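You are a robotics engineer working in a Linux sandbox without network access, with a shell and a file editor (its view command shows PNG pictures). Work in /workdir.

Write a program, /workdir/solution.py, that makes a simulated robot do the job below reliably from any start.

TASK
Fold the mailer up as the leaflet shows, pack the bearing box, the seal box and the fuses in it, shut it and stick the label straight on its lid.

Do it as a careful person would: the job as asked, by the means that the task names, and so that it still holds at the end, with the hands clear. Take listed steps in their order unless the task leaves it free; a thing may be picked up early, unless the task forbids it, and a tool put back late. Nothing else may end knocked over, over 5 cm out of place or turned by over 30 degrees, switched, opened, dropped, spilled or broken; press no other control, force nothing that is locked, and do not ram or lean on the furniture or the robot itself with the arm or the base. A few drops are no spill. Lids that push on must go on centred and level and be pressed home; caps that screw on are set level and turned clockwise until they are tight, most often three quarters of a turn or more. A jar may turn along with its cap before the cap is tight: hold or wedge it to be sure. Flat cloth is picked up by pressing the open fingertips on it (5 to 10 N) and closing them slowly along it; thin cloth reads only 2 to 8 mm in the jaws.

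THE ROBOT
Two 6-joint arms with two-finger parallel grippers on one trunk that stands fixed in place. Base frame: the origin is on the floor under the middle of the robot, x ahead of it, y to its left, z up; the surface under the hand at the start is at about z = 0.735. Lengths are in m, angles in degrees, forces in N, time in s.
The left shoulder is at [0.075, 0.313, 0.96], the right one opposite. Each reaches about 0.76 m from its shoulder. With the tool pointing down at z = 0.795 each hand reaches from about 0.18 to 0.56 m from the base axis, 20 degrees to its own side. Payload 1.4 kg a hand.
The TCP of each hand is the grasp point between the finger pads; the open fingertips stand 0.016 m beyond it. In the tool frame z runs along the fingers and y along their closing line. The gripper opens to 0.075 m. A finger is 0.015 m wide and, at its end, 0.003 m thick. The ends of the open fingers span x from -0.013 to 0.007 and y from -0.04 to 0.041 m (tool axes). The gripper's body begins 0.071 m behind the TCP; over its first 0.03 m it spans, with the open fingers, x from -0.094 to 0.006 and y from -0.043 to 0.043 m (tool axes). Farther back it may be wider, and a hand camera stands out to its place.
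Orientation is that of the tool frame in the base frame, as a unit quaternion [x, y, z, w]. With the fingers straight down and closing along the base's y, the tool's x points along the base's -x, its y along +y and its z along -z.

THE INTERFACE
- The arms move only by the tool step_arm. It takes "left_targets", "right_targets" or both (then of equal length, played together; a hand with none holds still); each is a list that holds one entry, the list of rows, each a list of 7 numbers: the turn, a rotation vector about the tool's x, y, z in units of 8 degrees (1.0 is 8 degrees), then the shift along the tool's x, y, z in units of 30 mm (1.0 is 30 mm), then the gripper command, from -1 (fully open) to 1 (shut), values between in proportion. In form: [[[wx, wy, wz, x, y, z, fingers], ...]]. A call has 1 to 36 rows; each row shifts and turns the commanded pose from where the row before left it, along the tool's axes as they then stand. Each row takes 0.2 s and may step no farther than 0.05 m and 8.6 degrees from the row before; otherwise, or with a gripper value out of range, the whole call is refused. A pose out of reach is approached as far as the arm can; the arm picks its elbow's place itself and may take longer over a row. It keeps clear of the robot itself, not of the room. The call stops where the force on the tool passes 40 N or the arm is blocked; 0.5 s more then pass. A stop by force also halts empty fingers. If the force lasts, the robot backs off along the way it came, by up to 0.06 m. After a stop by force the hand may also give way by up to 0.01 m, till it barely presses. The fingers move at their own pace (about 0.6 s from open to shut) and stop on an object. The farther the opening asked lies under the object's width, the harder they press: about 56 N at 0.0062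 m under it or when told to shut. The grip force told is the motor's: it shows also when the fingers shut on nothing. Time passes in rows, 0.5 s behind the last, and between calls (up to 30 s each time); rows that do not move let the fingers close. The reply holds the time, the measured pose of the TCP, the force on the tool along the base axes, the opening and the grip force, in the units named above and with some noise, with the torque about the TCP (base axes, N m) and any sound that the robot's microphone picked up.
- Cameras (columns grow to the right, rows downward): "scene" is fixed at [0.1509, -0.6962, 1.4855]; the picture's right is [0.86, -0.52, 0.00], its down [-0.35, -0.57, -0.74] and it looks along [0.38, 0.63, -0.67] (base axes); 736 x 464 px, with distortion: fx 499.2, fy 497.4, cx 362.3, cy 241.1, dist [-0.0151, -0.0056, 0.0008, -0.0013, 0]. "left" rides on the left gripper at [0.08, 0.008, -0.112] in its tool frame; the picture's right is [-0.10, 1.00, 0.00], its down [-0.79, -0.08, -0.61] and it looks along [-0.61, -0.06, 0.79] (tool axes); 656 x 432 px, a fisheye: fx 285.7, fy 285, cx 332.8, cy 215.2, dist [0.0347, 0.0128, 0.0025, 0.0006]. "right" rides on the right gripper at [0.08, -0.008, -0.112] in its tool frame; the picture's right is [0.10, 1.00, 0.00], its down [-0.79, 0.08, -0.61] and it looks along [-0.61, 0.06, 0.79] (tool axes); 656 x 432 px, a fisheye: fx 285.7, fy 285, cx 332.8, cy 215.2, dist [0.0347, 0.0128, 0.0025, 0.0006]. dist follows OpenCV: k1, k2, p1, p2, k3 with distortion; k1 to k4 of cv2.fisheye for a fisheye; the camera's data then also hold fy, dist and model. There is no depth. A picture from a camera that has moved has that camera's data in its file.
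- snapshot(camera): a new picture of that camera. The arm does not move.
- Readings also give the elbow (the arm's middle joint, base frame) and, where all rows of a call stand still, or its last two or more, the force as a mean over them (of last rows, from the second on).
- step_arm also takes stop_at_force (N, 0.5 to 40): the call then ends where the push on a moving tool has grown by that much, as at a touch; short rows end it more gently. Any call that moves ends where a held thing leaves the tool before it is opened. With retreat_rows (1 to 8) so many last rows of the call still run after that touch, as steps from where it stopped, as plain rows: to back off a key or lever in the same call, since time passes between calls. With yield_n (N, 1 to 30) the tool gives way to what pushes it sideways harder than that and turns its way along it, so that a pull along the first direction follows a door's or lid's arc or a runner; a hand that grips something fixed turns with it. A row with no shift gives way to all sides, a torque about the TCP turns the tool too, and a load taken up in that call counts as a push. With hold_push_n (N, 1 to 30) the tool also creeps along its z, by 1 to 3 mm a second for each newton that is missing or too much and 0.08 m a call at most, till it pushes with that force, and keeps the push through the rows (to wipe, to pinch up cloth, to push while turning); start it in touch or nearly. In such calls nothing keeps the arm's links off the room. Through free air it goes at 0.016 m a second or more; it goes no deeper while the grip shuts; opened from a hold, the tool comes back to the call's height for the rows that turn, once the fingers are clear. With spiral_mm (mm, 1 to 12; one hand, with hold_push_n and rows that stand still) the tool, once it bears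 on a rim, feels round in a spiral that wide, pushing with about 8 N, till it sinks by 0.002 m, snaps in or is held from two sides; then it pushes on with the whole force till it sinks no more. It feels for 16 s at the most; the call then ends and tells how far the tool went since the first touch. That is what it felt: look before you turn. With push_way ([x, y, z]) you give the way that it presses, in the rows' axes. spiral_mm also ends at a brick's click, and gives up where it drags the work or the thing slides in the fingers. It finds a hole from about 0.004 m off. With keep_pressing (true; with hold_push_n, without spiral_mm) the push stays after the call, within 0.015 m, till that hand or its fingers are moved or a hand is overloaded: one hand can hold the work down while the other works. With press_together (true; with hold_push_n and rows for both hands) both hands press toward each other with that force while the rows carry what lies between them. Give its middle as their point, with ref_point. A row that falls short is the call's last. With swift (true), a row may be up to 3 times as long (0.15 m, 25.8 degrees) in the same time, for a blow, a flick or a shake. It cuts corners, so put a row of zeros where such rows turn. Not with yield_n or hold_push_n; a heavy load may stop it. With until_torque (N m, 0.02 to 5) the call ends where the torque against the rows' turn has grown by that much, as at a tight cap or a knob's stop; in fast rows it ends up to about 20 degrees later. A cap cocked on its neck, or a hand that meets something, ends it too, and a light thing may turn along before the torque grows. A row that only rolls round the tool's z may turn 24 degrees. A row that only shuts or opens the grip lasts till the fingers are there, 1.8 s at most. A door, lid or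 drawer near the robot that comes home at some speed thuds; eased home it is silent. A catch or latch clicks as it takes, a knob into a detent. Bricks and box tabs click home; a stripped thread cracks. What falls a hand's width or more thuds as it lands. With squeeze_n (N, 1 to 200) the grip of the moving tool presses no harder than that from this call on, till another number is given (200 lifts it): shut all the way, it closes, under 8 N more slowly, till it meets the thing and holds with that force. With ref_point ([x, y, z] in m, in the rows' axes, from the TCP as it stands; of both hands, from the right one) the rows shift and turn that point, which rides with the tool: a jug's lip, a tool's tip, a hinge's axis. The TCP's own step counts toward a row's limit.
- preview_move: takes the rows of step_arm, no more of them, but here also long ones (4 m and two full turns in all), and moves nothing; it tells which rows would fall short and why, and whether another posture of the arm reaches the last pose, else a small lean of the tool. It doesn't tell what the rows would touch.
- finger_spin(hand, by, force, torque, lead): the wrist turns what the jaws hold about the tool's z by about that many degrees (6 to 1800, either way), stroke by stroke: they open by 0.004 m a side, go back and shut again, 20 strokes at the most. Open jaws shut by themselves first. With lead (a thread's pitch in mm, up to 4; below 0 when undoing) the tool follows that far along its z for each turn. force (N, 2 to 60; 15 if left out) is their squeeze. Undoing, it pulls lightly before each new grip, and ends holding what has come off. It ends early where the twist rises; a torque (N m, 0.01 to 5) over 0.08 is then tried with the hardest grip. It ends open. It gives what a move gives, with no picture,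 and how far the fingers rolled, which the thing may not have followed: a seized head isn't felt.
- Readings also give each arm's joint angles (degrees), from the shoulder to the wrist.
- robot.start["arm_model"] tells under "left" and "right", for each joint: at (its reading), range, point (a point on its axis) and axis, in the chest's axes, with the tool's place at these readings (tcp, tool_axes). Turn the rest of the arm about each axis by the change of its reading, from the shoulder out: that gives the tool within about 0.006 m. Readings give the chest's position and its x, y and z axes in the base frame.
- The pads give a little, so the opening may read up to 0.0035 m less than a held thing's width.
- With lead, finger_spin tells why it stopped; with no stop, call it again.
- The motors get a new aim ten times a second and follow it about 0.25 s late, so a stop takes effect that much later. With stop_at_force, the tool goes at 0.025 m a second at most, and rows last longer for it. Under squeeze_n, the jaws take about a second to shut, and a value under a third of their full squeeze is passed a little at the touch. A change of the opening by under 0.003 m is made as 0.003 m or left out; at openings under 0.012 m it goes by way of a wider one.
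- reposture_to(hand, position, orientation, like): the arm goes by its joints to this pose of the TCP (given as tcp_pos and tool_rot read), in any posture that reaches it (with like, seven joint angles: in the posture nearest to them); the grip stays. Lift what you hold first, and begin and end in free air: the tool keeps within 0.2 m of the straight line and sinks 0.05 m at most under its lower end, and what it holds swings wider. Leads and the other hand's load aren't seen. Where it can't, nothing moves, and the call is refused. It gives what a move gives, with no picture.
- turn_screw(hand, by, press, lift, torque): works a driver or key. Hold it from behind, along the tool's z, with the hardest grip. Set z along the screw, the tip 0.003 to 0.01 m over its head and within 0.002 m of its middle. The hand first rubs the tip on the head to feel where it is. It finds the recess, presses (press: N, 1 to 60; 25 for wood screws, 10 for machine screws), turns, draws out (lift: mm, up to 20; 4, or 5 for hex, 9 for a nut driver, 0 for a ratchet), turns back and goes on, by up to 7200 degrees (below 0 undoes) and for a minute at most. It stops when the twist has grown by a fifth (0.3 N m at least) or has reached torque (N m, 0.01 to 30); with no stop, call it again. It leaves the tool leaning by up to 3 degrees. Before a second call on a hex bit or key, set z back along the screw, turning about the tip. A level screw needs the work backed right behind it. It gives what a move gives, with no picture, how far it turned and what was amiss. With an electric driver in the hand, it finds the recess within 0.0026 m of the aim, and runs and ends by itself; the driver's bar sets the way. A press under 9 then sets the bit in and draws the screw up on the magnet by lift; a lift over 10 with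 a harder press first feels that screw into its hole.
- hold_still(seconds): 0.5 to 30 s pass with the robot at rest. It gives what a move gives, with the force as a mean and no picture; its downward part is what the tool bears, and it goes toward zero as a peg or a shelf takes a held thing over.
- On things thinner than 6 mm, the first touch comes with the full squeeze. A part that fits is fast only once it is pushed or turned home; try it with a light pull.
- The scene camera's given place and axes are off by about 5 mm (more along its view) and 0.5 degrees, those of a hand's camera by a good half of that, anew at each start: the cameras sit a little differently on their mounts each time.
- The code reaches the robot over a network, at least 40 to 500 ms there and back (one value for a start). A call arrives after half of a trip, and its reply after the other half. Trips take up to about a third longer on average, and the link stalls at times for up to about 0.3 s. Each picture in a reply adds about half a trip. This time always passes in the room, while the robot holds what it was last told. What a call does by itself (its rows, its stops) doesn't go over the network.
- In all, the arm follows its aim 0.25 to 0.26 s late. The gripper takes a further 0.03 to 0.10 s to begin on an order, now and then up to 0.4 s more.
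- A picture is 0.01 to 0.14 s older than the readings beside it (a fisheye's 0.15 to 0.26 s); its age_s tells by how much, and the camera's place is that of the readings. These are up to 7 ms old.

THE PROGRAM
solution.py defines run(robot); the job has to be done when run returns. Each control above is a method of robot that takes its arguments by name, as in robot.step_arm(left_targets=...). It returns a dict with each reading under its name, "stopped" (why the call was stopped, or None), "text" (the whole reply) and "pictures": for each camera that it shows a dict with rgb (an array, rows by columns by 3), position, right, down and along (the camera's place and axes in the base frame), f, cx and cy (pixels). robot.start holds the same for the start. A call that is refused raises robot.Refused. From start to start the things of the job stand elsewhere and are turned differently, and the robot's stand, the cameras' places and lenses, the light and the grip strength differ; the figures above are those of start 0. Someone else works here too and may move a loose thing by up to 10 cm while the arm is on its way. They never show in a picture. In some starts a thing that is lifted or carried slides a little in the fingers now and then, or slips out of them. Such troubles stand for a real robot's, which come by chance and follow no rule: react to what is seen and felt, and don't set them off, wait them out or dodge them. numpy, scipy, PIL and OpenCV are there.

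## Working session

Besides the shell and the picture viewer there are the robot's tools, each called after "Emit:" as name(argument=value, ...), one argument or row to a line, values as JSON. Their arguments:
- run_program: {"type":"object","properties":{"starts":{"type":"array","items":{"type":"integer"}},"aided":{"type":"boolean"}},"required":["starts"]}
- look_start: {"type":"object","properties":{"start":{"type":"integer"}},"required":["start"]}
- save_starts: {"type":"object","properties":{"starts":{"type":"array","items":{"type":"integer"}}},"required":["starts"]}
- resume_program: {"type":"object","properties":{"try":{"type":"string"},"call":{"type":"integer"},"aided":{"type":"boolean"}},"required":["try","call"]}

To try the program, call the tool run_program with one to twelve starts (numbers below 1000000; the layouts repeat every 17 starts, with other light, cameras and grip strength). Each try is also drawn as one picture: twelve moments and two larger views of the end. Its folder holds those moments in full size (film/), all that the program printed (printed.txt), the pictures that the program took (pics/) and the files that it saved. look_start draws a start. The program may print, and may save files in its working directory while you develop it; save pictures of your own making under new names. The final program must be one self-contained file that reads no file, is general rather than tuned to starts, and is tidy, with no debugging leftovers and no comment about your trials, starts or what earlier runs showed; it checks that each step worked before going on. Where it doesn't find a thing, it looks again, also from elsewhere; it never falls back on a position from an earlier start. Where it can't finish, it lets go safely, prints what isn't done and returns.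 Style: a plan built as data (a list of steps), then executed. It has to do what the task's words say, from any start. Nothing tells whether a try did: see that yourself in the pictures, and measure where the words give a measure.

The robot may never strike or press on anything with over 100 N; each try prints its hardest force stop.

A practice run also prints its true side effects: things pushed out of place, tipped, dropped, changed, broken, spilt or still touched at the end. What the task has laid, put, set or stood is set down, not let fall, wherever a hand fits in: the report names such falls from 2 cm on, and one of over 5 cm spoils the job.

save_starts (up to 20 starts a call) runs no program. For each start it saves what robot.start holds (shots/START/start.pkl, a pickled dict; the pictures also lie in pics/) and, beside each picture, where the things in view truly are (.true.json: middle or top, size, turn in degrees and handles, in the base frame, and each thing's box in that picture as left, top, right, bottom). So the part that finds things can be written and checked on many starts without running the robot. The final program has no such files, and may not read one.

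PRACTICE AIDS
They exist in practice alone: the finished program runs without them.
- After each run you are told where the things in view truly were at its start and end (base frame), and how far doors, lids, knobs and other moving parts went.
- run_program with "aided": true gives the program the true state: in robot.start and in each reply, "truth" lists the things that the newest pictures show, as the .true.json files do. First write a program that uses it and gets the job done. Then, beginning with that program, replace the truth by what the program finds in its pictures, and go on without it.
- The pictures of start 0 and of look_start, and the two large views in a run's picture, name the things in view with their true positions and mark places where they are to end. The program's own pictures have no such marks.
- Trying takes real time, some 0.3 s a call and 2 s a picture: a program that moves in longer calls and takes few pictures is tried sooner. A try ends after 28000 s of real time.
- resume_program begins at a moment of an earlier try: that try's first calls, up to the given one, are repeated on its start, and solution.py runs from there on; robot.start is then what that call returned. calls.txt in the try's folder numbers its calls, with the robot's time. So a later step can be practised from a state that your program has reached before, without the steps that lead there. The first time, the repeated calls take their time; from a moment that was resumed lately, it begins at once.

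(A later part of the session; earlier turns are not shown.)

Emit:
run_program(
  starts=[1,3,4,8],
  aided=true,
)

```text
start 1: the program ran to its end; ended at 926 s after 378 calls; force stops 4, the hardest at 40 N; side effects: none; picture: runs/065_start1/film.png
truly, at the start (base frame, m): mailer middle [0.297, -0.127, 0.736], turned -89.0 degrees; bearing box middle [0.47, 0.338, 0.753], turned -153.0 degrees; mailer inside top [0.301, -0.127, 0.738], turned -89.0 degrees; seal box middle [0.492, 0.255, 0.758], turned -164.0 degrees; fuses middle [0.514, 0.172, 0.755], turned -154.0 degrees; label middle [0.333, -0.483, 0.81], turned -59.0 degrees; mailer front wall middle [0.212, -0.129, 0.736], turned to 0.0 degrees (shut 90.0, open 0.0); mailer back wall middle [0.382, -0.125, 0.736], turned to -0.0 degrees (shut 90.0, open 0.0); mailer right outer wall middle [0.3, -0.25, 0.736], turned to -0.0 degrees (shut 90.0, open 0.0); mailer right front ear middle [0.215, -0.244, 0.736], turned to -0.0 degrees (shut 90.0, open 0.0); mailer right back ear middle [0.384, -0.24, 0.736], turned to 0.0 degrees (shut 90.0, open 0.0); mailer left outer wall middle [0.294, -0.005, 0.736], turned to -0.0 degrees (shut 90.0, open 0.0); mailer right wall top middle [0.3, -0.282, 0.736], turned to 0.0 degrees (shut 90.0, open 0.0); mailer left front ear middle [0.21, -0.014, 0.736], turned to -0.0 degrees (shut 90.0, open 0.0); mailer left back ear middle [0.378, -0.011, 0.736], turned to 0.0 degrees (shut 90.0, open 0.0); mailer left wall top middle [0.293, 0.028, 0.736], turned to 0.0 degrees (shut 90.0, open 0.0)
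truly, at the end (base frame, m): mailer middle [0.383, -0.046, 0.736], turned -94.0 degrees; bearing box middle [0.47, 0.338, 0.753], turned -153.0 degrees; mailer inside top [0.387, -0.046, 0.738], turned -94.0 degrees; seal box middle [0.492, 0.255, 0.758], turned -164.0 degrees; fuses middle [0.514, 0.172, 0.755], turned -154.0 degrees; label middle [0.333, -0.483, 0.81], turned -59.0 degrees; mailer left inner wall middle [0.393, 0.103, 0.783], turned to 56.5 degrees (shut 90.0, open 0.0); mailer right inner wall middle [0.371, -0.231, 0.751], turned to 0.5 degrees (shut 90.0, open 0.0); label feeder middle [0.37, -0.461, 0.772], turned -59.0 degrees; mailer left wall top middle [0.394, 0.106, 0.752], turned to 31.6 degrees (shut 90.0, open 0.0); mailer right wall top middle [0.373, -0.199, 0.745], turned to 0.8 degrees (shut 90.0, open 0.0); spares board middle [0.492, 0.255, 0.739], turned -157.0 degrees; mailer left front ear middle [0.355, 0.05, 0.766], turned to 80.9 degrees (shut 90.0, open 0.0); mailer right outer wall middle [0.375, -0.168, 0.741], turned to 8.3 degrees (shut 90.0, open 0.0); mailer left outer wall middle [0.392, 0.076, 0.743], turned to 13.3 degrees (shut 90.0, open 0.0); mailer right front ear middle [0.342, -0.139, 0.766], turned to 75.1 degrees (shut 90.0, open 0.0)
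truly, parts that move: mailer front wall turns from 90 (shut) to 0 (open) degrees: 0 at the start, 0 to 147 on the way, 84.9 at the end; mailer back wall turns from 90 (shut) to 0 (open) degrees: -0 at the start, -0.1 to 91.6 on the way, 48.2 at the end; mailer right outer wall turns from 90 (shut) to 0 (open) degrees: -0 at the start, -0 to 42.7 on the way, 8.3 at the end; mailer right front ear turns from 90 (shut) to 0 (open) degrees: -0 at the start, -27.9 to 150.2 on the way, 75.1 at the end; mailer right back ear turns from 90 (shut) to 0 (open) degrees: 0 at the start, 0 to 172 on the way, 79.1 at the end; mailer left outer wall turns from 90 (shut) to 0 (open) degrees: -0 at the start, -0.7 to 90.1 on the way, 13.3 at the end; mailer right wall top turns from 90 (shut) to 0 (open) degrees: 0 at the start, 0 to 1.3 on the way, 0.8 at the end; mailer left front ear turns from 90 (shut) to 0 (open) degrees: -0 at the start, -27.9 to 155.6 on the way, 80.9 at the end
reached 10 cpu 48

start 3: the program ran to its end; ended at 337 s after 181 calls; force stops 3, the hardest at 40 N; side effects: none; picture: runs/065_start3/film.png
truly, at the start (base frame, m): mailer middle [0.344, -0.024, 0.736], turned -75.0 degrees; bearing box middle [0.376, 0.42, 0.753], turned -172.0 degrees; mailer inside top [0.348, -0.023, 0.738], turned -75.0 degrees; seal box middle [0.37, 0.334, 0.758], turned 177.0 degrees; fuses middle [0.364, 0.249, 0.755], turned -173.0 degrees; label middle [0.329, -0.431, 0.81], turned -91.0 degrees; mailer front wall middle [0.262, -0.046, 0.736], turned to 0.0 degrees (shut 90.0, open 0.0); mailer right front ear middle [0.292, -0.157, 0.736], turned to -0.0 degrees (shut 90.0, open 0.0); mailer right outer wall middle [0.375, -0.143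, 0.736], turned to -0.0 degrees (shut 90.0, open 0.0); mailer left front ear middle [0.233, 0.065, 0.736], turned to -0.0 degrees (shut 90.0, open 0.0); mailer left inner wall middle [0.296, 0.156, 0.736], turned to 0.0 degrees (shut 90.0, open 0.0); mailer right wall top middle [0.383, -0.174, 0.736], turned to 0.0 degrees (shut 90.0, open 0.0); mailer left wall top middle [0.304, 0.125, 0.736], turned to 0.0 degrees (shut 90.0, open 0.0); mailer back wall middle [0.427, -0.002, 0.736], turned to -0.0 degrees (shut 90.0, open 0.0); mailer left outer wall middle [0.313, 0.094, 0.736], turned to -0.0 degrees (shut 90.0, open 0.0); spares board middle [0.37, 0.334, 0.739], turned -176.0 degrees
truly, at the end (base frame, m): mailer middle [0.351, -0.032, 0.737], turned -87.0 degrees; bearing box middle [0.376, 0.42, 0.753], turned -172.0 degrees; mailer inside top [0.355, -0.032, 0.738], turned -87.0 degrees; seal box middle [0.37, 0.334, 0.758], turned 177.0 degrees; fuses middle [0.364, 0.249, 0.755], turned -173.0 degrees; label middle [0.329, -0.431, 0.81], turned -91.0 degrees; label feeder middle [0.372, -0.431, 0.772], turned -91.0 degrees; mailer right inner wall middle [0.361, -0.218, 0.737], turned to 0.0 degrees (shut 90.0, open 0.0); mailer right wall top middle [0.36, -0.187, 0.737], turned to 0.3 degrees (shut 90.0, open 0.0); mailer left inner wall middle [0.341, 0.154, 0.737], turned to -0.0 degrees (shut 90.0, open 0.0); spares board middle [0.37, 0.334, 0.739], turned -176.0 degrees; mailer left wall top middle [0.343, 0.123, 0.737], turned to 0.1 degrees (shut 90.0, open 0.0); mailer right outer wall middle [0.358, -0.154, 0.737], turned to 0.0 degrees (shut 90.0, open 0.0); mailer right front ear middle [0.273, -0.151, 0.737], turned to 0.1 degrees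 (shut 90.0, open 0.0); mailer left outer wall middle [0.344, 0.09, 0.737], turned to 0.0 degrees (shut 90.0, open 0.0); mailer right back ear middle [0.441, -0.142, 0.737], turned to 0.0 degrees (shut 90.0, open 0.0)
truly, parts that move: mailer front wall turns from 90 (shut) to 0 (open) degrees: 0 at the start, 0 to 1.3 on the way, 0 at the end; mailer right front ear turns from 90 (shut) to 0 (open) degrees: -0 at the start, -0 to 0.1 on the way, 0.1 at the end; mailer right outer wall turns from 90 (shut) to 0 (open) degrees: -0 at the start, -0 to 0.2 on the way, 0 at the end; mailer left front ear turns from 90 (shut) to 0 (open) degrees: -0 at the start, -0 to -0 on the way, 0 at the end; mailer left inner wall turns from 90 (shut) to 0 (open) degrees: 0 at the start, 0 to 0 on the way, -0 at the end; mailer right wall top turns from 90 (shut) to 0 (open) degrees: 0 at the start, 0 to 0.3 on the way, 0.3 at the end; mailer left wall top turns from 90 (shut) to 0 (open) degrees: 0 at the start, 0 to 0.1 on the way, 0.1 at the end; mailer back wall turns from 90 (shut) to 0 (open) degrees: -0 at the start, -0 to -0 on the way, -0 at the end
reached 0 cpu 25

start 4: the program ran to its end; ended at 1025 s after 456 calls; force stops 0; side effects: pk board was pushed out of place; pk mailer left side is still touched; pk mailer left inner is still touched; picture: runs/065_start4/film.png
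truly, at the start (base frame, m): mailer middle [0.356, -0.02, 0.736], turned -53.0 degrees; bearing box middle [0.319, 0.258, 0.753], turned -60.0 degrees; mailer inside top [0.359, -0.017, 0.738], turned -53.0 degrees; seal box middle [0.401, 0.284, 0.758], turned -71.0 degrees; fuses middle [0.483, 0.309, 0.755], turned -61.0 degrees; label middle [0.398, -0.489, 0.81], turned -67.0 degrees; mailer front wall middle [0.288, -0.071, 0.736], turned to 0.0 degrees (shut 90.0, open 0.0); mailer right front ear middle [0.358, -0.162, 0.736], turned to -0.0 degrees (shut 90.0, open 0.0); mailer right outer wall middle [0.43, -0.118, 0.736], turned to -0.0 degrees (shut 90.0, open 0.0); mailer right wall top middle [0.449, -0.143, 0.736], turned to 0.0 degrees (shut 90.0, open 0.0); mailer right inner wall middle [0.468, -0.169, 0.736], turned to 0.0 degrees (shut 90.0, open 0.0); mailer left front ear middle [0.22, 0.021, 0.736], turned to -0.0 degrees (shut 90.0, open 0.0); mailer back wall middle [0.424, 0.032, 0.736], turned to -0.0 degrees (shut 90.0, open 0.0); mailer right back ear middle [0.492, -0.061, 0.736], turned to 0.0 degrees (shut 90.0, open 0.0); mailer left outer wall middle [0.282, 0.078, 0.736], turned to -0.0 degrees (shut 90.0, open 0.0); mailer left wall top middle [0.263, 0.104, 0.736], turned to 0.0 degrees (shut 90.0, open 0.0)
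truly, at the end (base frame, m): mailer middle [0.346, 0.129, 0.916], turned -94.0 degrees; bearing box middle [0.385, 0.246, 0.753], turned -42.0 degrees; mailer inside top [0.35, 0.128, 0.914], turned -94.0 degrees; seal box middle [0.454, 0.296, 0.758], turned -53.0 degrees; fuses middle [0.523, 0.345, 0.755], turned -44.0 degrees; label middle [0.398, -0.489, 0.81], turned -67.0 degrees; mailer left inner wall middle [0.372, 0.218, 0.908], turned to 121.3 degrees (shut 90.0, open 0.0); mailer left wall top middle [0.39, 0.227, 0.927], turned to 58.1 degrees (shut 90.0, open 0.0); mailer left outer wall middle [0.37, 0.223, 0.903], turned to 90.5 degrees (shut 90.0, open 0.0); mailer left front ear middle [0.345, 0.229, 0.926], turned to 89.9 degrees (shut 90.0, open 0.0); mailer left lid wing middle [0.478, 0.232, 0.919], turned to 0.1 degrees (shut 90.0, open 0.0); mailer front wall middle [0.32, 0.152, 0.971], turned to 84.3 degrees (shut 90.0, open 0.0); mailer back wall middle [0.41, 0.119, 0.901], turned to 83.2 degrees (shut 90.0, open 0.0); mailer lid middle [0.471, 0.136, 0.955], turned to 0.4 degrees (shut 90.0, open 0.0); mailer right inner wall middle [0.361, 0.056, 0.969], turned to 103.2 degrees (shut 90.0, open 0.0); mailer right wall top middle [0.379, 0.059, 0.99], turned to 75.9 degrees (shut 90.0, open 0.0)
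truly, parts that move: mailer front wall turns from 90 (shut) to 0 (open) degrees: 0 at the start, 0 to 144.4 on the way, 84.3 at the end; mailer right front ear turns from 90 (shut) to 0 (open) degrees: -0 at the start, -22.1 to 156.5 on the way, 89.5 at the end; mailer right outer wall turns from 90 (shut) to 0 (open) degrees: -0 at the start, -0 to 90 on the way, 89.6 at the end; mailer right wall top turns from 90 (shut) to 0 (open) degrees: 0 at the start, 0 to 87.6 on the way, 75.9 at the end; mailer right inner wall turns from 90 (shut) to 0 (open) degrees: 0 at the start, 0 to 111.9 on the way, 103.2 at the end; mailer left front ear turns from 90 (shut) to 0 (open) degrees: -0 at the start, -22.1 to 157.2 on the way, 89.9 at the end; mailer back wall turns from 90 (shut) to 0 (open) degrees: -0 at the start, -0.2 to 90.2 on the way, 83.2 at the end; mailer right back ear turns from 90 (shut) to 0 (open) degrees: 0 at the start, 0 to 156.3 on the way, 89.6 at the end
reached 11 cpu 50

start 8: the program ran to its end; ended at 1100 s after 486 calls; force stops 0; side effects: pk mailer lid is still touched; pk mailer flap is still touched; picture: runs/065_start8/film.png
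truly, at the start (base frame, m): mailer middle [0.331, -0.167, 0.736], turned -107.0 degrees; bearing box middle [0.31, 0.315, 0.753], turned -121.0 degrees; mailer inside top [0.335, -0.169, 0.738], turned -107.0 degrees; seal box middle [0.373, 0.257, 0.758], turned -132.0 degrees; fuses middle [0.436, 0.199, 0.755], turned -122.0 degrees; label middle [0.37, -0.475, 0.81], turned -72.0 degrees; mailer back wall middle [0.413, -0.193, 0.736], turned to -0.0 degrees (shut 90.0, open 0.0); mailer left outer wall middle [0.367, -0.051, 0.736], turned to -0.0 degrees (shut 90.0, open 0.0); mailer left back ear middle [0.445, -0.083, 0.736], turned to 0.0 degrees (shut 90.0, open 0.0); mailer front wall middle [0.249, -0.142, 0.736], turned to 0.0 degrees (shut 90.0, open 0.0); mailer lid middle [0.493, -0.218, 0.736], turned to -0.0 degrees (shut 90.0, open 0.0); mailer right back ear middle [0.377, -0.302, 0.736], turned to 0.0 degrees (shut 90.0, open 0.0); mailer right outer wall middle [0.294, -0.284, 0.736], turned to -0.0 degrees (shut 90.0, open 0.0); mailer left wall top middle [0.377, -0.02, 0.736], turned to 0.0 degrees (shut 90.0, open 0.0); mailer left front ear middle [0.285, -0.033, 0.736], turned to -0.0 degrees (shut 90.0, open 0.0); mailer left lid wing middle [0.524, -0.119, 0.736], turned to 0.0 degrees (shut 90.0, open 0.0)
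truly, at the end (base frame, m): mailer middle [0.297, -0.277, 0.786], turned -167.0 degrees; bearing box middle [0.346, -0.245, 0.769], turned 109.0 degrees; mailer inside top [0.299, -0.28, 0.788], turned -167.0 degrees; seal box middle [0.308, -0.27, 0.797], turned 111.0 degrees; label middle [0.37, -0.475, 0.81], turned -72.0 degrees; mailer tuck flap middle [0.369, -0.323, 0.927], turned to 172.0 degrees (shut 90.0, open 0.0); mailer lid middle [0.357, -0.321, 0.9], turned to -30.2 degrees (shut 90.0, open 0.0); mailer left lid wing middle [0.427, -0.284, 0.875], turned to 93.0 degrees (shut 90.0, open 0.0); mailer right lid wing middle [0.282, -0.318, 0.937], turned to 93.3 degrees (shut 90.0, open 0.0); mailer back wall middle [0.324, -0.32, 0.825], turned to 88.8 degrees (shut 90.0, open 0.0); mailer left wall top middle [0.396, -0.238, 0.803], turned to 79.3 degrees (shut 90.0, open 0.0); mailer left inner wall middle [0.384, -0.248, 0.78], turned to 99.9 degrees (shut 90.0, open 0.0); mailer left outer wall middle [0.39, -0.247, 0.776], turned to 89.6 degrees (shut 90.0, open 0.0); mailer right wall top middle [0.234, -0.276, 0.872], turned to 86.8 degrees (shut 90.0, open 0.0); mailer right inner wall middle [0.229, -0.285, 0.846], turned to 92.5 degrees (shut 90.0, open 0.0); mailer right outer wall middle [0.222, -0.287, 0.848], turned to 89.5 degrees (shut 90.0, open 0.0)
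truly, parts that move: mailer back wall turns from 90 (shut) to 0 (open) degrees: -0 at the start, -0.1 to 91.3 on the way, 88.8 at the end; mailer left outer wall turns from 90 (shut) to 0 (open) degrees: -0 at the start, -0 to 90.3 on the way, 89.6 at the end; mailer left back ear turns from 90 (shut) to 0 (open) degrees: 0 at the start, 0 to 170.5 on the way, 89.5 at the end; mailer front wall turns from 90 (shut) to 0 (open) degrees: 0 at the start, 0 to 146.8 on the way, 89.8 at the end; mailer lid turns from 90 (shut) to 0 (open) degrees: -0 at the start, -36.2 to 74.9 on the way, -30.2 at the end; mailer right back ear turns from 90 (shut) to 0 (open) degrees: 0 at the start, 0 to 157.3 on the way, 89.5 at the end; mailer right outer wall turns from 90 (shut) to 0 (open) degrees: -0 at the start, -0.1 to 90.4 on the way, 89.5 at the end; mailer left wall top turns from 90 (shut) to 0 (open) degrees: 0 at the start, 0 to 88 on the way, 79.3 at the end
reached 18 cpu 48
```

```bash
cd /workdir; for s in 1 3 4 8; do W=1500 ./lg 065_start$s; done
```

```text
== 065_start1
# survey[55] M-5,-1,-1 edge 183 bb:-6,-3,0,-1 sb:-5,-3,0,-0 f:-6,-2,0,-1 l:-6,1,0,-1 glance[57] M-4,-2,-1 glance[59] M-5,0,-1 insp[66] M-4,-3,-0 glance[68] M-4,-3,-0 insp[78] M-4,-2,-0 glance[80] M-4,-2,-0 >>[84] stopped in row 1 (right hand): the force on the tool passed its limit at 40 N (the readings are from after the stop); the commande lift the front wall: stopped in row 1 (right hand): the force on the tool passed its limit at 40 N (the readings are from after the stop); the commanded pose is now the measured one insp[89] M-4,-3,-0 glance[91] M-4,-2,-1 >>[94] stopped in row 3 (right hand): the force on the tool passed its limit at 40 N (the readings are from after the stop); the commande lift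 the front wall: stopped in row 3 (right hand): the force on the tool passed its limit at 40 N (the readings are from after the stop); the commanded pose is now the measured one insp[99] M-5,-2,-0 glance[101] M-4,-2,-0 >>[105] stopped in row 1 (right hand): the force on the tool passed its limit at 40 N (the readings are from after the stop); the commande lift the front wall: stopped in row 1 (right hand): the force on the tool passed its limit at 40 N (the readings are from after the stop); the commanded pose is now the measured one insp[110] M-5,-3,0 glance[112] M-4,-3,0 >>[116] stopped in row 1 (right hand): the force on the tool passed its limit at 40 N (the readings are from after the stop); the commande lift the front wall: stopped in row 1 (right hand): the force on the tool

== 065_start3
# survey[55] M12,2,1 edge 168 bb:8,1,0,0 sb:8,4,0,-0 f:9,4,0,0 l:14,3,0,0 glance[57] M12,1,1 glance[59] M12,2,1 insp[65] M11,3,1 glance[67] M11,4,1 >>[70] right hand out of reach, approached as far as the arm can: row 4 (row 4: the arm would meet the robot's body; short by 0.012 m and lift the front wall: a place was out of reach >>[71] stopped in row 6 (right hand): the arm was blocked (hand on something outside) insp[75] M12,3,1 glance[77] M12,3,1 >>[80] right hand out of reach, approached as far as the arm can: row 3 (row 3: the arm would meet the robot's body; short by 0.008 m and lift the front wall: a place was out of reach >>[81] stopped in row 3 (right hand): the force on the tool passed its limit at 40 N (the readings are from after the stop); the commande insp[85] M11,4,-0 glance[87] M12,4,-0 lfe=0(-6) lbe=0(-4) glance[89] M12,4,-0 insp[95] M11,4,0 glance[97] M12,3,0 lfe=0(-5) glance[99] M12,4,0 insp[105] M11,4,1 glance[107] M12,4,1 lfe=0(-6) lbe=0(-5) glance[109] M12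,4,1 insp[115] M11,4,1 lbe=0(-4) glance[117] M11,4,1 >>[120] right hand out of reach, approached as far as the arm can: row 3 (row 3: the arm would meet the robot's body; short by 0.008 m and lift the front wall: a place was out of reach >>[121] stopped in row 3 (right hand): the force on the tool passed its limit at 40 N (the readings are from after the stop); the commande insp[125] M11,4,1 glance[127] M12,3,1 lfe=0(-4) lbe=0(-4) glance[129] M11,4,1 insp[135] M11,4,-0 glance[137] M12,5,0 >>[140] right 

== 065_start4
# survey[101] M1,1,0 edge 228 insp[112] M1,3,-0 lbe=-0(-8) glance[114] M1,3,-0 lfe=0(-6) llw=0(-8) lbe=-0(-8) glance[116] rfe=0(-7) rbe=0(-8) lbe=-0(-7) insp[122] lbe=0(-7) glance[124] fw=0(-10) llw=0(-12) lbe=0(-8) glance[126] rfe=0(-7) rbe=0(-5) insp[132] liw=-0(4) glance[134] fw=0(-10) lbe=0(-6) glance[136] rfe=0(-7) lbe=0(-4) glance[144] fw=0(-11) glance[146] rfe=0(-5) insp[152] riw=0(-5) glance[154] fw=0(-14) riw=0(-5) insp[164] lbe=0(-4) glance[166] M1,3,0 llw=0(-4) lbe=0(-7) glance[168] lbe=0(-7) insp[174] lbe=0(-13) glance[176] lfe=0(-5) llw=0(-13) lbe=0(-13) glance[178] rbe=0(-8) lbe=0(-12) insp[184] row=-0(-5) riw=0(6) low=-0(-6) lbe=0(-14) liw=-0(7) glance[186] riw=0(5) llw=0(-15) lbe=0(-14) liw=-0(7) glance[188] row=-0(-5) riw=0(6) rbe=0(-10) low=-0(-4) lbe=0(-12) liw=-0(5) insp[194] low=0(-5) lbe=0(-14) liw=0(8) glance[196] llw=0(-16) lbe=0(-14) liw=0(7) glance[198] rbe=0(-10) lbe=0(-12) liw=0(6) insp[204] low=0(-4) lbe=0(-15) liw=0(6) glance[206] M1,3,0 llw=0(-16) lbe=0(-15) liw=0(4) glance[208] rbe=0(-11) lbe=0(-12) insp[214] low=0(-4) lbe=0(-14) glance[216] rbe=0(-10) low=0(-4) insp[226] lbe=0(-7) #0[226] @358,-69,7 fw=22 glance[230] lbe=0(-7) #1[247] @360,-69,8 fw=84 #2[259] @358,-69,8 rbe=18 #3[272] @359,-69,8 rbe=82 glance[281] M-1,3,-0 #4[291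] @360,-70,8 bw=28 lbe=87 #5[301] @359,-69,8 bw=38 #6[324] @364,-66,1 lfe=81 #7[338] @362,-67,0 rfe=81 #8[348] @357,-63,3 row=15 #9[367] @360,-68,-3 low=15 glance[383] M-1,5,-0 insp[398] lfe=90(85) lwt=72(81) #10[398] 

== 065_start8
# survey[55] M4,5,1 edge 173 sb:3,0,0,0 f:4,0,0,0 l:9,-1,0,0 glance[57] M5,5,1 glance[59] M5,5,1 insp[66] M5,3,1 glance[68] M5,3,1 insp[78] M5,4,1 #0[78] @344,-101,-5 fw=18 glance[82] M4,4,1 insp[99] M4,3,0 #1[99] @350,-104,-1 fw=85 glance[101] M4,4,-0 insp[111] M5,3,0 glance[113] M5,4,-0 insp[123] M5,3,1 #2[123] @348,-108,-1 rbe=20 glance[127] M5,4,1 insp[136] M5,4,1 #3[136] @348,-109,-1 rbe=82 glance[140] M5,4,1 glance[145] M5,3,0 insp[155] M5,4,1 #4[155] @345,-114,-1 bw=29 lbe=89 glance[157] M5,4,1 insp[165] M4,3,1 #5[165] @344,-116,-1 bw=38 glance[169] M4,3,1 insp[179] M5,4,0 #6[179] @342,-115,-0 lfe=80 glance[183] M5,2,0 insp[193] M5,4,1 #7[193] @342,-118,-1 rfe=80 glance[195] M5,3,1 insp[203] M5,3,1 #8[203] @337,-116,2 row=15 glance[205] M5,3,1 insp[213] M6,3,0 #9[213] @332,-120,1 low=15 glance[215] M5,3,0 insp[223] M4,2,1 glance[225] M5,3,1 glance[229] M5,3,1 >>[236] heard: click, click insp[244] M6,3,0 lbe=90(94) liw=98(103) #10[244] @393,-71,8 low=90 glance[246] M5,3,0 insp[254] M5,3,1 glance[256] M4,3,1 glance[260] M4,2,1 >>[267] heard: click, click insp[275] M4,3,0 rfe=90(80) #11[275] @402,-55,-0 row=90 glance[285] M5,3,0 insp[293] M4,3,1 saw[296] bb:3,4,0,2 #12[296] @402,-56,-1 bb@6,41,11,89 t0 saw[301] sb:3,0,0,0 glance[306] M4,2,1 insp[314] M5,3,1 saw[317] sb:5,3,0,2 #13[317] @402,-55,-1 sb@23,-26,16,90 t0 saw[320] f:4,0,0,0 saw[322] f:4,-1,0,0 glance[327] M4,2,1 insp[335] M3,3,1 saw[338] f:-2,-3,0,1 #14[338] @404,-54,-1 f@-24,-31,13,0 t0 glance[340] M4,4,1 glan
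```

```bash
cd /workdir && ls && wc -l src/*.py
```

```text
dev
lg
mk.py
mk.sh
pics
runs
shots
solution.py
src
start0
tmp
  118 src/a_geom.py
   96 src/b_arm.py
  117 src/c_mailer.py
  125 src/d_room.py
  164 src/e_motion.py
   81 src/f_bench.py
  263 src/g_camera.py
  265 src/h_sight.py
  504 src/i_card.py
  154 src/j_pack.py
   87 src/k_plan.py
 1974 total
```

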